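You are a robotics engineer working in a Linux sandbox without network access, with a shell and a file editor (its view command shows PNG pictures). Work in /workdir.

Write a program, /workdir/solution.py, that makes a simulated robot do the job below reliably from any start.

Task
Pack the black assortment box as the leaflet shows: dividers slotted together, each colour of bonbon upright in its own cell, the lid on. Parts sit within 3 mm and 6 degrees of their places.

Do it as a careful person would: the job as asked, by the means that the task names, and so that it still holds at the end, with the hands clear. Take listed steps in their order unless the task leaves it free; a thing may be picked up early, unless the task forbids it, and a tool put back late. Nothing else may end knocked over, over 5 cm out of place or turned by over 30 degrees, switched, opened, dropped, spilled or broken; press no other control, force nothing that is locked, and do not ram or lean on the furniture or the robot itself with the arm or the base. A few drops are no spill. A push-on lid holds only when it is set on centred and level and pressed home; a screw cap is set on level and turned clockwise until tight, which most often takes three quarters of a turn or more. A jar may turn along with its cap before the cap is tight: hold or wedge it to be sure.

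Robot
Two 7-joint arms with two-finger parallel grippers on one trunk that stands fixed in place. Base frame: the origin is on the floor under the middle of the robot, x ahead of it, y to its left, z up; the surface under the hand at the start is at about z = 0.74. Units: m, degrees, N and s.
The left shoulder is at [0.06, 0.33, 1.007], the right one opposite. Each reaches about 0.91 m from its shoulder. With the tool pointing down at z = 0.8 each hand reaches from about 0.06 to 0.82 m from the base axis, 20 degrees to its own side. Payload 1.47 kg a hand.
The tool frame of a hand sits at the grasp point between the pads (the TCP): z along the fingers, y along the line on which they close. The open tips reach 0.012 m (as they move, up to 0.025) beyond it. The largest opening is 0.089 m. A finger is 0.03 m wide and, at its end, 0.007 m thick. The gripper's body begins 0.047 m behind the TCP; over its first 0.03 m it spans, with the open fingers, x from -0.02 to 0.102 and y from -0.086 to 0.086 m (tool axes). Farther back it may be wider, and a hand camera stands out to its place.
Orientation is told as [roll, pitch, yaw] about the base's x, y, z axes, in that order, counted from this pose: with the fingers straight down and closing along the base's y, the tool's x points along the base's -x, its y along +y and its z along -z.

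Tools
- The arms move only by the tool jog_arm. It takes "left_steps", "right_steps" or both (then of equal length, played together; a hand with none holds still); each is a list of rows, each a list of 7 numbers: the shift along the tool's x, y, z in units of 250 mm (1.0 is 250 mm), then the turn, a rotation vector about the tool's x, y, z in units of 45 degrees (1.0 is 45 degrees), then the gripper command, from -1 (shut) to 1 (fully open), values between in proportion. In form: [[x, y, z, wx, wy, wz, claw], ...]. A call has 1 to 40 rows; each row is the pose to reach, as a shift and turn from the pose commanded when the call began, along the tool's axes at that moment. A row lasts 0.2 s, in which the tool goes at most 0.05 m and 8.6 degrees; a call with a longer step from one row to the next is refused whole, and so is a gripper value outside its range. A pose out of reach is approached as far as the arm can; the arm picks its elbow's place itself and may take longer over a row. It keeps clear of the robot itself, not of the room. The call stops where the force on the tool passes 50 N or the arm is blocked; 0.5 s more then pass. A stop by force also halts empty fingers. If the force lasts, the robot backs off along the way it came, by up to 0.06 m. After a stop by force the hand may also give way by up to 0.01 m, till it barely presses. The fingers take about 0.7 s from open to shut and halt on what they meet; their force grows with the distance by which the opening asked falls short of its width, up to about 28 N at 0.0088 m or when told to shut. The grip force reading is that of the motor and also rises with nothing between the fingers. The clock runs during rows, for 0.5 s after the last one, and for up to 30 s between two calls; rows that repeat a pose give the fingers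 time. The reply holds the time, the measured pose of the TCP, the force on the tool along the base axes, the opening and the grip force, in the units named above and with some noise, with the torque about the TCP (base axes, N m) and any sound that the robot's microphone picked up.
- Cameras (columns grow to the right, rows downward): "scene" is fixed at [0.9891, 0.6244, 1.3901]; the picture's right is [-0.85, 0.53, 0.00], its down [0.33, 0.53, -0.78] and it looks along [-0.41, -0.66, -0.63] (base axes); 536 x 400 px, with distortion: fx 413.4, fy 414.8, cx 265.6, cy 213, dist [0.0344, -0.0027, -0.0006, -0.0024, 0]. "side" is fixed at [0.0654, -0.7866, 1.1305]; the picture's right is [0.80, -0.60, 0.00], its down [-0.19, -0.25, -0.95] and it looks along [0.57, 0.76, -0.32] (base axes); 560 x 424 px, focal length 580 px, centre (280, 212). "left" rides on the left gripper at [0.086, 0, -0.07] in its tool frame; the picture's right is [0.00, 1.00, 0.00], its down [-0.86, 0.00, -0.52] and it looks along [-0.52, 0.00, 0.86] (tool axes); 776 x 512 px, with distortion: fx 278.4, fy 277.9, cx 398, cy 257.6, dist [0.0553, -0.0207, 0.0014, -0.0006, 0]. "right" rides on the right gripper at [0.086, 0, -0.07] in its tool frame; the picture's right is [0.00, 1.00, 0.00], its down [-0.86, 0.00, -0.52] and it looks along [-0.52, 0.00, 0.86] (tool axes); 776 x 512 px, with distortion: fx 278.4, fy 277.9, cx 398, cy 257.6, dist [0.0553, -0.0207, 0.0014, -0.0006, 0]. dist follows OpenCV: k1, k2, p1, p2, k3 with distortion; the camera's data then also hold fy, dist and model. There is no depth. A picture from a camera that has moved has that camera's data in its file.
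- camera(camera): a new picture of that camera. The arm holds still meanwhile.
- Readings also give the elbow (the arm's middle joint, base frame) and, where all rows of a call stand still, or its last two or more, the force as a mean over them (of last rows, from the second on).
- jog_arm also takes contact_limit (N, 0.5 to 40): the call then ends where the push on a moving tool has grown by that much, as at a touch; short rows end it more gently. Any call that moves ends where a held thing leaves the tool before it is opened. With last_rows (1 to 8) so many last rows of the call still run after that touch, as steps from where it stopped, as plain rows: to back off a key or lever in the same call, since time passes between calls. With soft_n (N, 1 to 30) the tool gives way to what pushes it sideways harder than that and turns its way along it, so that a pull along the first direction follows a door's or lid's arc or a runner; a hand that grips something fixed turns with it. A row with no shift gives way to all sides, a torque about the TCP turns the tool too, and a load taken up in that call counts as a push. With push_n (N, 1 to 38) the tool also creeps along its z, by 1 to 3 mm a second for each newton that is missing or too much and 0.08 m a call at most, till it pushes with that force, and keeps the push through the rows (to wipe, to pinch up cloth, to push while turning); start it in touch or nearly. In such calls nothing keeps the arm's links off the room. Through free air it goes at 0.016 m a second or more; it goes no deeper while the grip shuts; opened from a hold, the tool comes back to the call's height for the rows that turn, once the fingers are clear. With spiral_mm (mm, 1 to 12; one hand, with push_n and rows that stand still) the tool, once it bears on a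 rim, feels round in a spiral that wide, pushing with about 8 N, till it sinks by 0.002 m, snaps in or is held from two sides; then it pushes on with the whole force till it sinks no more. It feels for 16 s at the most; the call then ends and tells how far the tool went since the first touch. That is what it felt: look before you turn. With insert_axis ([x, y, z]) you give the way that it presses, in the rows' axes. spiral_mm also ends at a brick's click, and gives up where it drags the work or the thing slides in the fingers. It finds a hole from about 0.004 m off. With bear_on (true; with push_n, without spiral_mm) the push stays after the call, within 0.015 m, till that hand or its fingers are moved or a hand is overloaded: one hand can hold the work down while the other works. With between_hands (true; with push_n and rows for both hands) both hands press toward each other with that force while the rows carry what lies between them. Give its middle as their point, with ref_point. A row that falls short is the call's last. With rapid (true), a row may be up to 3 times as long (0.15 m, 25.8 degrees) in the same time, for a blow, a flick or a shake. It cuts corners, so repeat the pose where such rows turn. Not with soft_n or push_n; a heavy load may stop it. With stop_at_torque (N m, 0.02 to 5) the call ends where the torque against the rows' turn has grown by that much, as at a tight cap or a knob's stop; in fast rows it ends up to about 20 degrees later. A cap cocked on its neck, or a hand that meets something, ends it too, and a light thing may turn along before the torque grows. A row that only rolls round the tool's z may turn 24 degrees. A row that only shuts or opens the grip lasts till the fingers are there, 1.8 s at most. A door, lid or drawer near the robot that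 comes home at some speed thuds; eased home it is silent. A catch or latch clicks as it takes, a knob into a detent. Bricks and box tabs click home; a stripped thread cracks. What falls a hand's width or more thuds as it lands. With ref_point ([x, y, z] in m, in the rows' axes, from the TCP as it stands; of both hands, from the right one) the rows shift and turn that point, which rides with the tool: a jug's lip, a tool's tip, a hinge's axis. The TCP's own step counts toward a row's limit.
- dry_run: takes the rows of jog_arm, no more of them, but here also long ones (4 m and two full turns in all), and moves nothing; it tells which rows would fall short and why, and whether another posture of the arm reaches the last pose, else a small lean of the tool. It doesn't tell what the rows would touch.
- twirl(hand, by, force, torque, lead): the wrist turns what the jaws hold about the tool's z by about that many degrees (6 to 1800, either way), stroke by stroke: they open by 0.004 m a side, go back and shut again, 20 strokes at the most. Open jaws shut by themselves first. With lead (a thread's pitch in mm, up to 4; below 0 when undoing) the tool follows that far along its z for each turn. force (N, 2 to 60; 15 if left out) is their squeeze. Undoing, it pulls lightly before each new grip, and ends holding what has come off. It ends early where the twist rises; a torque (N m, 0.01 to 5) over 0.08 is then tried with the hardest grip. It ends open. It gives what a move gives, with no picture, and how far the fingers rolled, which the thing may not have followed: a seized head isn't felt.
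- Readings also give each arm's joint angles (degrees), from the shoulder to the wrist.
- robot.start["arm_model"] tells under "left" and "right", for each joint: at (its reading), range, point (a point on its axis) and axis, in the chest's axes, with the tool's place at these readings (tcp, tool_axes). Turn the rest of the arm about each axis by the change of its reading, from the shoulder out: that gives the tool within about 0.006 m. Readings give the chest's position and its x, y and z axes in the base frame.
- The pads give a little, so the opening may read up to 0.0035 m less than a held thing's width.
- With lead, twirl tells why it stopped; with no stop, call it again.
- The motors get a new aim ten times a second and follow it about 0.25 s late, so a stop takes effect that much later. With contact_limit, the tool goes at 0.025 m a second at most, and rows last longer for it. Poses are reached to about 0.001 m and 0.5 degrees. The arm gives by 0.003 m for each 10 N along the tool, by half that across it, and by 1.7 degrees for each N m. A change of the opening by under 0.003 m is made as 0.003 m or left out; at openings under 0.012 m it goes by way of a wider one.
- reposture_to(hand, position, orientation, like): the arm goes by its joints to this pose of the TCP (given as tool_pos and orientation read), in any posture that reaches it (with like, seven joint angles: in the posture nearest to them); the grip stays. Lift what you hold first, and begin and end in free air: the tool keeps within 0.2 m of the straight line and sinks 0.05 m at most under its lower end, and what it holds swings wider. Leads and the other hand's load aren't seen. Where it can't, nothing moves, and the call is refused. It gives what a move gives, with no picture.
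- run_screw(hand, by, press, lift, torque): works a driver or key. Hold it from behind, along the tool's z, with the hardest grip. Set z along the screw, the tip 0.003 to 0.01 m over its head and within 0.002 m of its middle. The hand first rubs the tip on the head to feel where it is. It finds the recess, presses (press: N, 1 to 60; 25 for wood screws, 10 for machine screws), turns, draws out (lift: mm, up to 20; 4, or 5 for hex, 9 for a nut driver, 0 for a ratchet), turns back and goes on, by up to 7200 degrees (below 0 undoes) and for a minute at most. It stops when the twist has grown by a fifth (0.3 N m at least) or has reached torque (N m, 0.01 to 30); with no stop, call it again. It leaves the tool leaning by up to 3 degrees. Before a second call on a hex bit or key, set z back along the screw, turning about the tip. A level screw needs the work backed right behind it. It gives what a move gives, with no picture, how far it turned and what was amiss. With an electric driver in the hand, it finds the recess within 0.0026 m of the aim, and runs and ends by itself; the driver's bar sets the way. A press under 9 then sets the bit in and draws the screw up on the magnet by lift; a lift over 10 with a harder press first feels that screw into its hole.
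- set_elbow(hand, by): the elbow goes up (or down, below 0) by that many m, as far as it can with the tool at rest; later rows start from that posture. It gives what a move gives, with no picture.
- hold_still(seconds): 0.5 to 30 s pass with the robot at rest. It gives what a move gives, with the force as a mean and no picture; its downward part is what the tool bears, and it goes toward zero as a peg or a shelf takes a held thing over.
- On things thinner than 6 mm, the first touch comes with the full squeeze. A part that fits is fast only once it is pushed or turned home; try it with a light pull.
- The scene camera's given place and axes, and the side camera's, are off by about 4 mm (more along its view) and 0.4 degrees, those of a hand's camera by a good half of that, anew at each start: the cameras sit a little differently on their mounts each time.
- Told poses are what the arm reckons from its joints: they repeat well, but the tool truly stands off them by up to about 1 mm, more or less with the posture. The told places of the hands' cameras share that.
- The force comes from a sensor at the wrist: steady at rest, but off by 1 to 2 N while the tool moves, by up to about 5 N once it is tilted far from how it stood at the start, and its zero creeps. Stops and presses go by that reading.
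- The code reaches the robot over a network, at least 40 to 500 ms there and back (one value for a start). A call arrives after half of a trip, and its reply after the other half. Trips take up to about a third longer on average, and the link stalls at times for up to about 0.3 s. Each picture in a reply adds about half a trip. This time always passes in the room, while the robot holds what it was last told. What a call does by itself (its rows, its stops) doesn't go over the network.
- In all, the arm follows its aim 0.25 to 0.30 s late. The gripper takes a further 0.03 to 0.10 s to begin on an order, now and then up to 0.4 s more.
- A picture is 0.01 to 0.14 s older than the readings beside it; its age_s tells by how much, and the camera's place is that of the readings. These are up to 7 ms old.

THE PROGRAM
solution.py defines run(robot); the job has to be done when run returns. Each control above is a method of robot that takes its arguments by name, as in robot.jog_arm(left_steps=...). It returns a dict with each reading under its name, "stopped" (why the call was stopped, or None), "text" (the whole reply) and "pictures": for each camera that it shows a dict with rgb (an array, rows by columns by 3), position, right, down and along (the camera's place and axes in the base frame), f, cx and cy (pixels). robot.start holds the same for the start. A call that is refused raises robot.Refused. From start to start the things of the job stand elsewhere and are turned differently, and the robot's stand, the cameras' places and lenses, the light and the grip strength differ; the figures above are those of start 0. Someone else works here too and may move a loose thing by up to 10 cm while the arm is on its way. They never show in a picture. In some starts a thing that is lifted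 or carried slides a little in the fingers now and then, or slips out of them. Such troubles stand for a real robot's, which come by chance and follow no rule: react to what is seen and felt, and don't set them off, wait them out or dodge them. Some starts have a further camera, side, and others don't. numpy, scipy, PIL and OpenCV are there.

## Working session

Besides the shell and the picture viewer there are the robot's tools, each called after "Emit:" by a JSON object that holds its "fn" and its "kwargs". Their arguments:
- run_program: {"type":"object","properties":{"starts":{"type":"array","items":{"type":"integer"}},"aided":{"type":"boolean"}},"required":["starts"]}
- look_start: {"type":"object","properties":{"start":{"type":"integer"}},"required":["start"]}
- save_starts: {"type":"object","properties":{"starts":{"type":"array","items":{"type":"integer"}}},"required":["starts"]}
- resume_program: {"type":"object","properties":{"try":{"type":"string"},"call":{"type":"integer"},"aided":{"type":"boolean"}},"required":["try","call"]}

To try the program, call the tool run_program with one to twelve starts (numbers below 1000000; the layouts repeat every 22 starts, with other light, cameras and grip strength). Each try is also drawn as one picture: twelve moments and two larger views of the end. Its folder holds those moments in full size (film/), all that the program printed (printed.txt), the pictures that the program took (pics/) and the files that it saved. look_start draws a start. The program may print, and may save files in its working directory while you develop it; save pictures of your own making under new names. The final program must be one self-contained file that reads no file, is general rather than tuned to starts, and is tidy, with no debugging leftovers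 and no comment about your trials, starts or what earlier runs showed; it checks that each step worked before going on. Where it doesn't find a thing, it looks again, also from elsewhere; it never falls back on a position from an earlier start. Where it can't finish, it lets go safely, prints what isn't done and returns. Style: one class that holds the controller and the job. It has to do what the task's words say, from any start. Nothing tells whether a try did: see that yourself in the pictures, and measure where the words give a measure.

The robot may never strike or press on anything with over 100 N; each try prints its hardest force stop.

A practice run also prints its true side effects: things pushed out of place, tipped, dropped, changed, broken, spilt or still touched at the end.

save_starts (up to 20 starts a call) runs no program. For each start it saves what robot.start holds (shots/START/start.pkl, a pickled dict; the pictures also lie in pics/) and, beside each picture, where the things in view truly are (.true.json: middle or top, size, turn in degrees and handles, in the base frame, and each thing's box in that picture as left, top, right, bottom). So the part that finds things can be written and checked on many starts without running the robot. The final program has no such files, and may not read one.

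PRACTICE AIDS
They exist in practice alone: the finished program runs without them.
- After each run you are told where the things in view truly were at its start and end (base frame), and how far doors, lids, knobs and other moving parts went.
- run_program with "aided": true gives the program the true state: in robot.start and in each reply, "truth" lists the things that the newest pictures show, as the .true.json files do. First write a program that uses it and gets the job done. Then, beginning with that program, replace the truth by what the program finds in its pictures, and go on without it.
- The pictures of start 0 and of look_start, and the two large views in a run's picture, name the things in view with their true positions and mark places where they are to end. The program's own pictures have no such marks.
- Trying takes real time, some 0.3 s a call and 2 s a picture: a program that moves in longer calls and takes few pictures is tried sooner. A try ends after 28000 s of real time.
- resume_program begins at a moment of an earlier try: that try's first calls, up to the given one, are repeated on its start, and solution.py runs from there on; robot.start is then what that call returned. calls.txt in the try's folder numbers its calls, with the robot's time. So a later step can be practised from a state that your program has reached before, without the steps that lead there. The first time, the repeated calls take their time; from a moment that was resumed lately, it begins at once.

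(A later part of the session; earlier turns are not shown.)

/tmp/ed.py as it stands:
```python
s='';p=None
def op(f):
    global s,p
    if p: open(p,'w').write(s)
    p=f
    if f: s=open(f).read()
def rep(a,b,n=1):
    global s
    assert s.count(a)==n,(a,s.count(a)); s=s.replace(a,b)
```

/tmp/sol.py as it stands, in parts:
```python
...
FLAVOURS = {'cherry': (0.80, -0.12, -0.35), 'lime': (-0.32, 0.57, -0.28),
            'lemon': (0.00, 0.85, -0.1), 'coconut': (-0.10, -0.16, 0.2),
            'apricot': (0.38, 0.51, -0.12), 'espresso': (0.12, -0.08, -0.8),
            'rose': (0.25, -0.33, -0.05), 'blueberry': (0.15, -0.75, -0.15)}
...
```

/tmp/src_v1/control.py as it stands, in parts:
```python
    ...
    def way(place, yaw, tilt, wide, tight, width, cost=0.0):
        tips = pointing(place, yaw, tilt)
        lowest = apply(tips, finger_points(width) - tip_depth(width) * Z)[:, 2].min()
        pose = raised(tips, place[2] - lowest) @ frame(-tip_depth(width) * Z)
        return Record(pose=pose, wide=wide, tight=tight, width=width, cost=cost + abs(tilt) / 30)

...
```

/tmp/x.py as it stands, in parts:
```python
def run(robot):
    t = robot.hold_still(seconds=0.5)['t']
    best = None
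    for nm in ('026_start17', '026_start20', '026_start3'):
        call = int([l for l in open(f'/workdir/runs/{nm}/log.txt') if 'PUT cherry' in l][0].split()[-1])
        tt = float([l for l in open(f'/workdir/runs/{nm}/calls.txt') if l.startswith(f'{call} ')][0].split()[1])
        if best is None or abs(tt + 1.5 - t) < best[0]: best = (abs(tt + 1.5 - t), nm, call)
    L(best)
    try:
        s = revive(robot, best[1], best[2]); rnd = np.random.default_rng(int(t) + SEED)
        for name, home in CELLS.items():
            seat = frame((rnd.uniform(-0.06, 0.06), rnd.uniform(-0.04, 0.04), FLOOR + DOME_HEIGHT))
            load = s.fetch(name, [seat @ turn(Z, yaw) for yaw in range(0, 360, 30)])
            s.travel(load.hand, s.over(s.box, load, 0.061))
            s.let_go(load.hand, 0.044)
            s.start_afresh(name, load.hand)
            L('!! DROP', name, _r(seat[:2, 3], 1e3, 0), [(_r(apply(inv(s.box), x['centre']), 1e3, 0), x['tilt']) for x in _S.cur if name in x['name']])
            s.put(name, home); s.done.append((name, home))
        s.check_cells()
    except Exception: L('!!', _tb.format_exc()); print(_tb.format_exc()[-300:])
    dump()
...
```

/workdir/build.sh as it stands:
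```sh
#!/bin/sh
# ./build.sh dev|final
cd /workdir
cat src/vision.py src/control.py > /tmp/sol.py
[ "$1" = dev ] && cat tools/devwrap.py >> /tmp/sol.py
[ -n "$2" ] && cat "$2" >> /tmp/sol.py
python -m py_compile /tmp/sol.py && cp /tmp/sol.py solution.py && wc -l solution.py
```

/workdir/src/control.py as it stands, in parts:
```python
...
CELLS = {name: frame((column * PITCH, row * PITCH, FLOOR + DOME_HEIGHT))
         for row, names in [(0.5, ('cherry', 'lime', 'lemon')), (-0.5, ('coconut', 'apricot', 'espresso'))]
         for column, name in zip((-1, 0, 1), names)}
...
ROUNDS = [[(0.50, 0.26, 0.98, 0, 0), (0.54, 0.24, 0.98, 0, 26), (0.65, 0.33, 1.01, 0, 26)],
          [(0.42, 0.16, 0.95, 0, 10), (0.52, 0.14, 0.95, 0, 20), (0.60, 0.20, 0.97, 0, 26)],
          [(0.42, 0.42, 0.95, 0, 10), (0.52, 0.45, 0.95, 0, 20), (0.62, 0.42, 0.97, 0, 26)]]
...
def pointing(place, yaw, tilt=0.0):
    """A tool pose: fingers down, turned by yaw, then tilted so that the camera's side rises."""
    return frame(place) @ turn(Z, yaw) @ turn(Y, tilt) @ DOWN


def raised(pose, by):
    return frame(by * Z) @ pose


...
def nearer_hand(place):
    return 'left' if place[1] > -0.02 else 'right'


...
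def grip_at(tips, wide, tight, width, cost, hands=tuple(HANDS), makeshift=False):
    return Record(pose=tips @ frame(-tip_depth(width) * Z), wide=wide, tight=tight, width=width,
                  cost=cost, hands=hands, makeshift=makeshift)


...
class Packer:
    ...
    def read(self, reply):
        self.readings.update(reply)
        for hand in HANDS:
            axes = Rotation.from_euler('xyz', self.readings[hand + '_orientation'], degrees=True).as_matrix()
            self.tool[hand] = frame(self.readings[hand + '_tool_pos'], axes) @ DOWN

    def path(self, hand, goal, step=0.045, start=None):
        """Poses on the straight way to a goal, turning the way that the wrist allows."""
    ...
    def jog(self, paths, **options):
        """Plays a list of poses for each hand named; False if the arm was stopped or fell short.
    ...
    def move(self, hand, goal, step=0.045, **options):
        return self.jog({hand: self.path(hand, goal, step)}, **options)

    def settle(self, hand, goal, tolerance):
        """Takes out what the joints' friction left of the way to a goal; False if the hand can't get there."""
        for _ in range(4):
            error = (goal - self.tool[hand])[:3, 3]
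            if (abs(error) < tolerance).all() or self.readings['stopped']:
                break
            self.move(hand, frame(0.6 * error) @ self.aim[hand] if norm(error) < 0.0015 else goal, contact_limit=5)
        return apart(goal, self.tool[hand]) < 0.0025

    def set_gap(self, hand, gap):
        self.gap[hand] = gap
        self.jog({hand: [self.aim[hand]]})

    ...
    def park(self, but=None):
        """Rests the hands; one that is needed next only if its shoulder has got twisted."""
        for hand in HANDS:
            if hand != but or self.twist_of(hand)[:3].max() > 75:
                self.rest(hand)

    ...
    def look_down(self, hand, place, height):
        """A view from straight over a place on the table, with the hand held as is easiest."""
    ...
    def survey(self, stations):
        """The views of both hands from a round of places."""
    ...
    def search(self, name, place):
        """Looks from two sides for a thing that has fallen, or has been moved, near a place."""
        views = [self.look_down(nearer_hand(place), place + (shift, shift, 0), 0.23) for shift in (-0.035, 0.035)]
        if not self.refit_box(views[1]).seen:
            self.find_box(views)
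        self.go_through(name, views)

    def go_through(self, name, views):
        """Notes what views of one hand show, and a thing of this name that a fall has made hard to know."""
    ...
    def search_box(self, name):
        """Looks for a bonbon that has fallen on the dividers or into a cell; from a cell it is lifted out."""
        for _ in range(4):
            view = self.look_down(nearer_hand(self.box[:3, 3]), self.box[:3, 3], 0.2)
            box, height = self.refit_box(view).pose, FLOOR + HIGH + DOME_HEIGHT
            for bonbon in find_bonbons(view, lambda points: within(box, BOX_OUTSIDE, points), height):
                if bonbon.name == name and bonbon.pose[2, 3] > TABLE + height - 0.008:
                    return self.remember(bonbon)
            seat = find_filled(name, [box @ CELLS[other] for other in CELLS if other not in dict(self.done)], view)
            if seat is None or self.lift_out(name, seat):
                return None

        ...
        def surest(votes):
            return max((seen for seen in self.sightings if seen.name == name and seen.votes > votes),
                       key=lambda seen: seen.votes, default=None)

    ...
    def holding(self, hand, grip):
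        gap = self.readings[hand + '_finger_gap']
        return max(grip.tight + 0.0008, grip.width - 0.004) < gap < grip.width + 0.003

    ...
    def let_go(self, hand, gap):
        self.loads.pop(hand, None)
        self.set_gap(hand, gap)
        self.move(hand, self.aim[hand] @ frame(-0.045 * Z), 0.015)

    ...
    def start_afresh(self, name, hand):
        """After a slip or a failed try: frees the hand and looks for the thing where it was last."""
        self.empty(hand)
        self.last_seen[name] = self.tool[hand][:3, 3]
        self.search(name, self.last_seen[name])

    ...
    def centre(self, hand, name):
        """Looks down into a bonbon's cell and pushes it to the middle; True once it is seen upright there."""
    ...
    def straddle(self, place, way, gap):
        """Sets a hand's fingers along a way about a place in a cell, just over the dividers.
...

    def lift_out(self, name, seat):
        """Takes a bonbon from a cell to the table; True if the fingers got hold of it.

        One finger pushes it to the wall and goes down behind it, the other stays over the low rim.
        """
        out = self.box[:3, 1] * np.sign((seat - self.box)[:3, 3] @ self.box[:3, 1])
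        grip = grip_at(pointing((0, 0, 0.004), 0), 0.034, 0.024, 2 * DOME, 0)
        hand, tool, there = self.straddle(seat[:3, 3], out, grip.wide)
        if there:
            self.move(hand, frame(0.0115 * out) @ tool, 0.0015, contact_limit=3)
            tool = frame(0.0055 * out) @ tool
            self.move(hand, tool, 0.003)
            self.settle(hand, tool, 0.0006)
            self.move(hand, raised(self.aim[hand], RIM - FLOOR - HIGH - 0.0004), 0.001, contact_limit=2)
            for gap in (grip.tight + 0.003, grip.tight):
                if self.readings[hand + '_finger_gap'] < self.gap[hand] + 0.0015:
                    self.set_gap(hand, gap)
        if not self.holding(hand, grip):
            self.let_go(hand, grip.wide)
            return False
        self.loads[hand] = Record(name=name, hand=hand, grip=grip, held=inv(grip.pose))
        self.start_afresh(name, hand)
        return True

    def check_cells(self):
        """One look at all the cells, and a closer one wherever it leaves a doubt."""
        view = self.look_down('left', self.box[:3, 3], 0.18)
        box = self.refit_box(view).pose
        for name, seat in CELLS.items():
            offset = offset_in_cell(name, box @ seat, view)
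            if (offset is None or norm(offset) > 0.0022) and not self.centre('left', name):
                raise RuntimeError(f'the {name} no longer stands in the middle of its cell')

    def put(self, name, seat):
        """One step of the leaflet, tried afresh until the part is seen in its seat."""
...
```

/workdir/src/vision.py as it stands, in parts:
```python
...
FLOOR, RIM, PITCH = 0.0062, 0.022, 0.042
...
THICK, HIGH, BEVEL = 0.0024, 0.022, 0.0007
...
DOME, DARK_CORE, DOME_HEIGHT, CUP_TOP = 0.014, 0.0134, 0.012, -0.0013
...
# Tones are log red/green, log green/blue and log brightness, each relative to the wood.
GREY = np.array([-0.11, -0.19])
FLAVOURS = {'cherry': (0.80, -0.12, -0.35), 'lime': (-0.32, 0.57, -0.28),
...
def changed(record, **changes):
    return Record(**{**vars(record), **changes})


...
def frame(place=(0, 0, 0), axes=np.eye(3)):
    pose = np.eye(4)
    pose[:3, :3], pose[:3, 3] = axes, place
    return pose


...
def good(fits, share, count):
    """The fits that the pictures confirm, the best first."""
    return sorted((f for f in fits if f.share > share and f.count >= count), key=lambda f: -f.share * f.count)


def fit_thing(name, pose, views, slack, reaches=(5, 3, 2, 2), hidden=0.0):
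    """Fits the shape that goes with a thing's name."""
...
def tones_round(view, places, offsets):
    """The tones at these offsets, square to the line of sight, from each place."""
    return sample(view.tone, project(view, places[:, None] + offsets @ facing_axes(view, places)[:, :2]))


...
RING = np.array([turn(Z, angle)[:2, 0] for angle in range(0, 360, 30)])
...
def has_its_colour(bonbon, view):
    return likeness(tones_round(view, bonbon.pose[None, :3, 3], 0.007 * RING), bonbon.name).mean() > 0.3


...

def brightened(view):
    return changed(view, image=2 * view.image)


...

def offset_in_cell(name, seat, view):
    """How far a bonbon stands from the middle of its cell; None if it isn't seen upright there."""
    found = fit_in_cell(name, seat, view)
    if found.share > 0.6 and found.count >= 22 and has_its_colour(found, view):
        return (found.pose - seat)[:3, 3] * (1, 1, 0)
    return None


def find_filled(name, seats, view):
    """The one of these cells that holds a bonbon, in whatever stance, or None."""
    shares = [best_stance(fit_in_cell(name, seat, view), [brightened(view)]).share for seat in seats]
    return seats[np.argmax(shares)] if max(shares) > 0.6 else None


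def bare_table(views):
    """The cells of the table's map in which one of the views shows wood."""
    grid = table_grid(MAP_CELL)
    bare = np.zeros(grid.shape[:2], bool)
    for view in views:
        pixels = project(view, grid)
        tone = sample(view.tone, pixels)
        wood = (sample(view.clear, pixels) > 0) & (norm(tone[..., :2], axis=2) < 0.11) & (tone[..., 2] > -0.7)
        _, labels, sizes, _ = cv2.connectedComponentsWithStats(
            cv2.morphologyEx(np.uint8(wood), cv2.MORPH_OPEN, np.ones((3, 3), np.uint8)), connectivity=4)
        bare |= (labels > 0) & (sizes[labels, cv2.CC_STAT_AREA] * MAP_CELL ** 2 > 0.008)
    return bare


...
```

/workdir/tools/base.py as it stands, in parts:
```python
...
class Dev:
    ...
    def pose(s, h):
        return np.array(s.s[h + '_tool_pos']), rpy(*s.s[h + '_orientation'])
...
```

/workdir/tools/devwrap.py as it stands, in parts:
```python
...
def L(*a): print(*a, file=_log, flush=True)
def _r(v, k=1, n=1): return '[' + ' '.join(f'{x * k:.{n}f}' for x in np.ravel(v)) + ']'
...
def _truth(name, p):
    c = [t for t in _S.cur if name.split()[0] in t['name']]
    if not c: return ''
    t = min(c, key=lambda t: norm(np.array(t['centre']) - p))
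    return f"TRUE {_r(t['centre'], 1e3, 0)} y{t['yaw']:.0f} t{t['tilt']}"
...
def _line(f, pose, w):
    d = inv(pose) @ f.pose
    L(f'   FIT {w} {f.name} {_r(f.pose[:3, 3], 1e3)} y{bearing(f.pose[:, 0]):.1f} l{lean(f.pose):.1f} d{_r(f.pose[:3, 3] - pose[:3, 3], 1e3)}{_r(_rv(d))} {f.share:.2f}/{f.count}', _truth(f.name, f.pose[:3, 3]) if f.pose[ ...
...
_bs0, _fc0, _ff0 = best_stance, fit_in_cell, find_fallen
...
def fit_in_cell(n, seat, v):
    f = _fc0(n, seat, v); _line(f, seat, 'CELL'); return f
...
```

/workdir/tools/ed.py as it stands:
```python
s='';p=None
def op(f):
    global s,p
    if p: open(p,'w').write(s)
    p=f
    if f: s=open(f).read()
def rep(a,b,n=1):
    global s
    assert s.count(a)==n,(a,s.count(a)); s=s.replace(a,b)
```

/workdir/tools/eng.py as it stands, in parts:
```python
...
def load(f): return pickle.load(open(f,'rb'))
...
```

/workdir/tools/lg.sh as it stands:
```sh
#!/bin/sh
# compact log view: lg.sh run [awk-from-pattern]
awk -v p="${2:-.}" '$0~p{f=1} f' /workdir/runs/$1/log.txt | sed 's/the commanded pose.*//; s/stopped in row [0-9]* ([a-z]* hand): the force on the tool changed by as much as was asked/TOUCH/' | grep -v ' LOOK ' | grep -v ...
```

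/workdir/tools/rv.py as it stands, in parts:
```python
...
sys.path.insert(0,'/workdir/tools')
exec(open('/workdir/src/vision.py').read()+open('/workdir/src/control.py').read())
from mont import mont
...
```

```bash
cd /workdir && cat > /tmp/e.py <<'EOF'
exec(open('tools/ed.py').read()); op('src/vision.py')
i=s.index('def brightened(view):'); j=s.index('def bare_table(')
s=s[:i]+'''def offset_in_cell(name, seat, view):
    """How far a bonbon stands from the middle of its cell; None if it isn't seen upright there."""
    bright = changed(view, image=2 * view.image)
    fits = [fit_thing(name, seat @ frame((x, y, 0)), [bright], (3, 3, 0.3, 0, 0, 0))
            for x, y in product((-0.004, 0, 0.004), repeat=2)]
    return next(((found.pose - seat)[:3, 3] * (1, 1, 0)
                 for found in good(fits, 0.6, 22)[:1] if has_its_colour(found, view)), None)


def find_filled(seats, view):
    """The one of these cells whose pale floor is covered, or None."""
    tones = tones_round(view, np.array(seats)[:, :3, 3], 0.006 * RING)
    unlike = norm((tones - CELL_FLOOR) * (1, 1, 0.5), axis=2).mean(1)
    return seats[unlike.argmax()] if unlike.max() > 0.19 else None


'''+s[j:]
rep("GREY = np.array([-0.11, -0.19])","GREY, CELL_FLOOR = np.array([-0.11, -0.19]), (-0.07, -0.06, -0.2)")
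op('src/control.py')
rep('''        for _ in range(4):
            view = self.look_down(nearer_hand(self.box[:3, 3]), self.box[:3, 3], 0.2)
''','''        for shift in (0, -0.003, 0.003, -0.005, 0, 0.005):
            view = self.look_down(nearer_hand(self.box[:3, 3]), self.box[:3, 3], 0.2)
''')
rep('''            seat = find_filled(name, [box @ CELLS[other] for other in CELLS if other not in dict(self.done)], view)
            if seat is None or self.lift_out(name, seat):
''','''            seat = find_filled([box @ CELLS[other] for other in CELLS if other not in dict(self.done)], view)
            if seat is None or self.lift_out(name, seat[:3, 3], shift):
''')
i=s.index('    def lift_out('); j=s.index('    def check_cells(')
s=s[:i]+'''    def lift_out(self, name, middle, shift):
        """Takes a bonbon from a cell to the table; True if the fingers got hold of it.

        One finger pushes it to the wall and goes down behind it, the other stays over the low rim.
        """
        def at(outward, down):
            return frame((outward - shift) * out - down * Z) @ tool

        out = self.box[:3, 1] * np.sign((middle - self.box[:3, 3]) @ self.box[:3, 1])
        grip, depth, down = grip_at(pointing((0, 0, 0.004), 0), 0.034, 0.033, 2 * DOME, 0), FLOOR + HIGH - RIM, 0.0
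        hand, tool, there = self.straddle(middle + shift * out, out, grip.wide)
        for back in (0.007, 0.004, 0.003) * there:
            if down < depth:
                self.jog({hand: self.path(hand, at(0.0065, down), 0.0015) * (down == 0)
                          + [at(0.013, max(down, 0.003))]}, contact_limit=3)
                outward = max(0.0065, shift + (self.tool[hand] - tool)[:3, 3] @ out - back)
                self.move(hand, at(outward, down), 0.002)
                self.move(hand, at(outward, depth + 0.003), 0.001, contact_limit=3)
                down = (tool - self.tool[hand])[2, 3] + 0.0015
        if down >= depth:
            self.move(hand, at(0.0062, depth + 0.0005), 0.002)
            while grip.tight > 0.022 and self.readings[hand + '_finger_gap'] < self.gap[hand] + 0.001:
                grip.tight -= 0.003
                self.set_gap(hand, grip.tight)
            grip.width = self.readings[hand + '_finger_gap']
        if not self.holding(hand, grip):
            self.let_go(hand, grip.wide)
            return False
        self.loads[hand] = Record(name=name, hand=hand, grip=grip, held=inv(grip.pose))
        self.start_afresh(name, hand)
        return True

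'''+s[j:]
op(None)
EOF
echo
```

```text
(no output)
```

```bash
cd /workdir && python - <<'EOF'
t=open('/tmp/e.py').read()
i=t.index("        def at(outward, down):"); j=t.index("        if not self.holding(hand, grip):\n            self.let_go(hand, grip.wide)")
t=t[:i]+'''        def way():
            return (low - self.aim[hand])[:3, 3]

        out = self.box[:3, 1] * np.sign((middle - self.box[:3, 3]) @ self.box[:3, 1])
        grip = grip_at(pointing((0, 0, 0.004), 0), 0.034, 0.033, 2 * DOME, 0)
        hand, tool, there = self.straddle(middle + shift * out, out, grip.wide)
        low = frame((0.0063 - shift) * out + (RIM - FLOOR - HIGH - 0.0004) * Z) @ tool
        for back in (0.007, 0.004, 0.003, 0.003):
            if there and way()[2] < -0.002:
                self.move(hand, frame((way() @ out + 0.0065) * out) @ self.aim[hand], 0.0015, contact_limit=3)
                self.move(hand, frame(np.clip(way() @ out, -back, 0) * out) @ self.aim[hand], 0.002)
                self.move(hand, raised(self.aim[hand], way()[2]), 0.001, contact_limit=3)
        if there and way()[2] >= -0.002:
            self.move(hand, low, 0.0015, contact_limit=3)
            while grip.tight > 0.022 and self.readings[hand + '_finger_gap'] < self.gap[hand] + 0.001:
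                grip.tight -= 0.003
                self.set_gap(hand, grip.tight)
            grip.width = self.readings[hand + '_finger_gap']
'''+t[j:]
t=t.replace("op(None)","""rep('''            self.start_afresh(name, load.hand)
        raise RuntimeError(f'the {name} would not''','''            self.start_afresh(name, load.hand)
            if name in FLAVOURS and not self.surest(name, 0.6) and self.centre(load.hand, name):
                return
        raise RuntimeError(f'the {name} would not''')
i=s.index('    def locate('); j=s.index('    # Planning')
s=s[:i]+'''    def surest(self, name, votes):
        return max((seen for seen in self.sightings if seen.name == name and seen.votes > votes),
                   key=lambda seen: seen.votes, default=None)

    def locate(self, name):
        \"\"\"The surest sighting of a thing; without one, looks where it was last and then all over the table.\"\"\"
        if not self.surest(name, 0.6) and name in self.last_seen and name in FLAVOURS:
            self.search_box(name)
        if not self.surest(name, 0.6) and name in self.last_seen:
            self.search(name, self.last_seen[name])
        for stations, votes in zip(ROUNDS, (0.6, 0.6, 0.0)):
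            if not self.surest(name, votes):
                self.park()
                for views in self.survey(stations).values():
                    self.go_through(name, views)
        thing = self.surest(name, 0.0)
        if not thing:
            raise RuntimeError(f'the {name} was not found')
        self.last_seen[name] = thing.pose[:3, 3]
        return thing

'''+s[j:]
op('tools/devwrap.py')
rep("_bs0, _fc0, _ff0 = best_stance, fit_in_cell, find_fallen","_bs0, _ff0 = best_stance, find_fallen")
rep('''def fit_in_cell(n, seat, v):
    f = _fc0(n, seat, v); _line(f, seat, 'CELL'); return f
''','')
rep("    if o is None: L('   !! CELL none', n)","    L('   !! CELL none' if o is None else '   CELL ' + _r(o[:2], 1e3), n, _r(seat[:2, 3], 1e3), _truth(n, seat[:3, 3]))")
rep("'fit_in_cell' not in w","'_in_cell' not in w")
op(None)""")
open('/tmp/e.py','w').write(t)
EOF
python /tmp/e.py && python - <<'EOF'
t=open('/tmp/x.py').read()
t=t.replace("            s.put(name, home); s.done.append((name, home))","""            try:
                if s.surest(name, 0.6) or not s.centre(load.hand, name): s.put(name, home)
            except RuntimeError as e: L('!! FAILED', e); print(e); break
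            s.done.append((name, home))""")
t=t.replace("        s.check_cells()\n","        else: s.check_cells()\n")
open('/tmp/x.py','w').write(t)
EOF
./build.sh dev /tmp/x.py
```

```text
1527 solution.py
```

Emit:
{"fn": "resume_program", "kwargs": {"try": "026_start17", "call": 52, "aided": true}}

```text
start 17: the program ran to its end; ended at 928 s after 467 calls; force stops 0; side effects: none; picture: runs/033_start17/film.png
truly, at the start (base frame, m): long divider middle [0.678, 0.231, 0.755], turned -111.0 degrees; short divider middle [0.603, 0.259, 0.755], turned -111.0 degrees; short divider middle [0.641, 0.245, 0.755], turned -111.0 degrees; lemon bonbon middle [0.49, -0.171, 0.753], turned 57.0 degrees; espresso bonbon middle [0.733, -0.066, 0.753], turned -43.0 degrees; cherry bonbon middle [0.592, -0.306, 0.761], turned 110.0 degrees; apricot bonbon middle [0.491, 0.014, 0.753], turned -74.0 degrees; coconut bonbon middle [0.438, -0.354, 0.753], turned 87.0 degrees; lime bonbon middle [0.745, -0.247, 0.753], turned -49.0 degrees; clear gift lid middle [0.878, 0.231, 0.766], turned 90.0 degrees; rose bonbon middle [0.602, -0.174, 0.761], turned -91.0 degrees; marble slab middle [0.633, -0.202, 0.744], turned -91.0 degrees; blueberry bonbon middle [0.663, -0.229, 0.761], turned -91.0 degrees; divider holder middle [0.641, 0.245, 0.746], turned -111.0 degrees; assortment box middle [0.653, 0.06, 0.751], turned -90.0 degrees
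truly, at the end (base frame, m): long divider middle [0.652, 0.059, 0.757], turned 90.0 degrees; short divider middle [0.653, 0.08, 0.757], turned 180.0 degrees; short divider middle [0.652, 0.038, 0.757], turned 180.0 degrees; lemon bonbon middle [0.674, 0.017, 0.759], turned -119.0 degrees; espresso bonbon middle [0.65, 0.087, 0.781], turned -73.0 degrees; cherry bonbon middle [0.674, 0.1, 0.758], turned -55.0 degrees; apricot bonbon middle [0.63, 0.06, 0.759], turned -80.0 degrees; coconut bonbon middle [0.629, 0.101, 0.759], turned 130.0 degrees; lime bonbon middle [0.673, 0.059, 0.759], turned 72.0 degrees; clear gift lid middle [0.878, 0.231, 0.766], turned 90.0 degrees; divider holder middle [0.64, 0.245, 0.746], turned -110.0 degrees; blueberry bonbon middle [0.663, -0.229, 0.761], turned -91.0 degrees; marble slab middle [0.633, -0.202, 0.744], turned -91.0 degrees; rose bonbon middle [0.602, -0.174, 0.761], turned -91.0 degrees; leaflet middle [0.897, -0.149, 0.873], turned -92.0 degrees; assortment box middle [0.652, 0.059, 0.751], turned -90.0 degrees
the espresso was not found
```

Emit:
{"fn": "resume_program", "kwargs": {"try": "026_start20", "call": 54, "aided": true}}

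```text
start 20: the program ran to its end; ended at 320 s after 117 calls; force stops 0; side effects: none; picture: runs/034_start20/film.png
truly, at the start (base frame, m): long divider middle [0.611, 0.249, 0.755], turned -75.0 degrees; short divider middle [0.533, 0.228, 0.755], turned -75.0 degrees; short divider middle [0.572, 0.238, 0.755], turned -75.0 degrees; lemon bonbon middle [0.386, -0.067, 0.753], turned 70.0 degrees; espresso bonbon middle [0.507, 0.071, 0.753], turned -145.0 degrees; cherry bonbon middle [0.412, 0.012, 0.753], turned -96.0 degrees; apricot bonbon middle [0.466, -0.236, 0.753], turned 167.0 degrees; coconut bonbon middle [0.656, -0.39, 0.753], turned 145.0 degrees; lime bonbon middle [0.679, -0.208, 0.753], turned -166.0 degrees; clear gift lid middle [0.757, 0.143, 0.766], turned -100.0 degrees; rose bonbon middle [0.552, -0.208, 0.761], turned -90.0 degrees; blueberry bonbon middle [0.614, -0.262, 0.761], turned -90.0 degrees; marble slab middle [0.583, -0.235, 0.744], turned -90.0 degrees; leaflet middle [0.83, -0.191, 0.873], turned -94.0 degrees; assortment box middle [0.603, 0.01, 0.751], turned -90.0 degrees; divider holder middle [0.572, 0.238, 0.746], turned -75.0 degrees
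truly, at the end (base frame, m): long divider middle [0.604, 0.009, 0.757], turned -90.0 degrees; short divider middle [0.604, -0.012, 0.757], turned 0.0 degrees; short divider middle [0.605, 0.029, 0.757], turned 0.0 degrees; lemon bonbon middle [0.386, -0.067, 0.753], turned 70.0 degrees; espresso bonbon middle [0.507, 0.071, 0.753], turned -145.0 degrees; cherry bonbon middle [0.63, -0.033, 0.759], turned 48.0 degrees; apricot bonbon middle [0.466, -0.236, 0.753], turned 167.0 degrees; coconut bonbon middle [0.656, -0.39, 0.753], turned 145.0 degrees; lime bonbon middle [0.679, -0.208, 0.753], turned -166.0 degrees; clear gift lid middle [0.757, 0.143, 0.766], turned -100.0 degrees; blueberry bonbon middle [0.614, -0.262, 0.761], turned -90.0 degrees; divider holder middle [0.572, 0.238, 0.746], turned -76.0 degrees; marble slab middle [0.583, -0.235, 0.744], turned -90.0 degrees; rose bonbon middle [0.552, -0.208, 0.761], turned -90.0 degrees; leaflet middle [0.83, -0.191, 0.873], turned -94.0 degrees; class mixing bowl middle [0.938, -0.56, 0.783], turned -90.0 degrees
the cherry was not found
```

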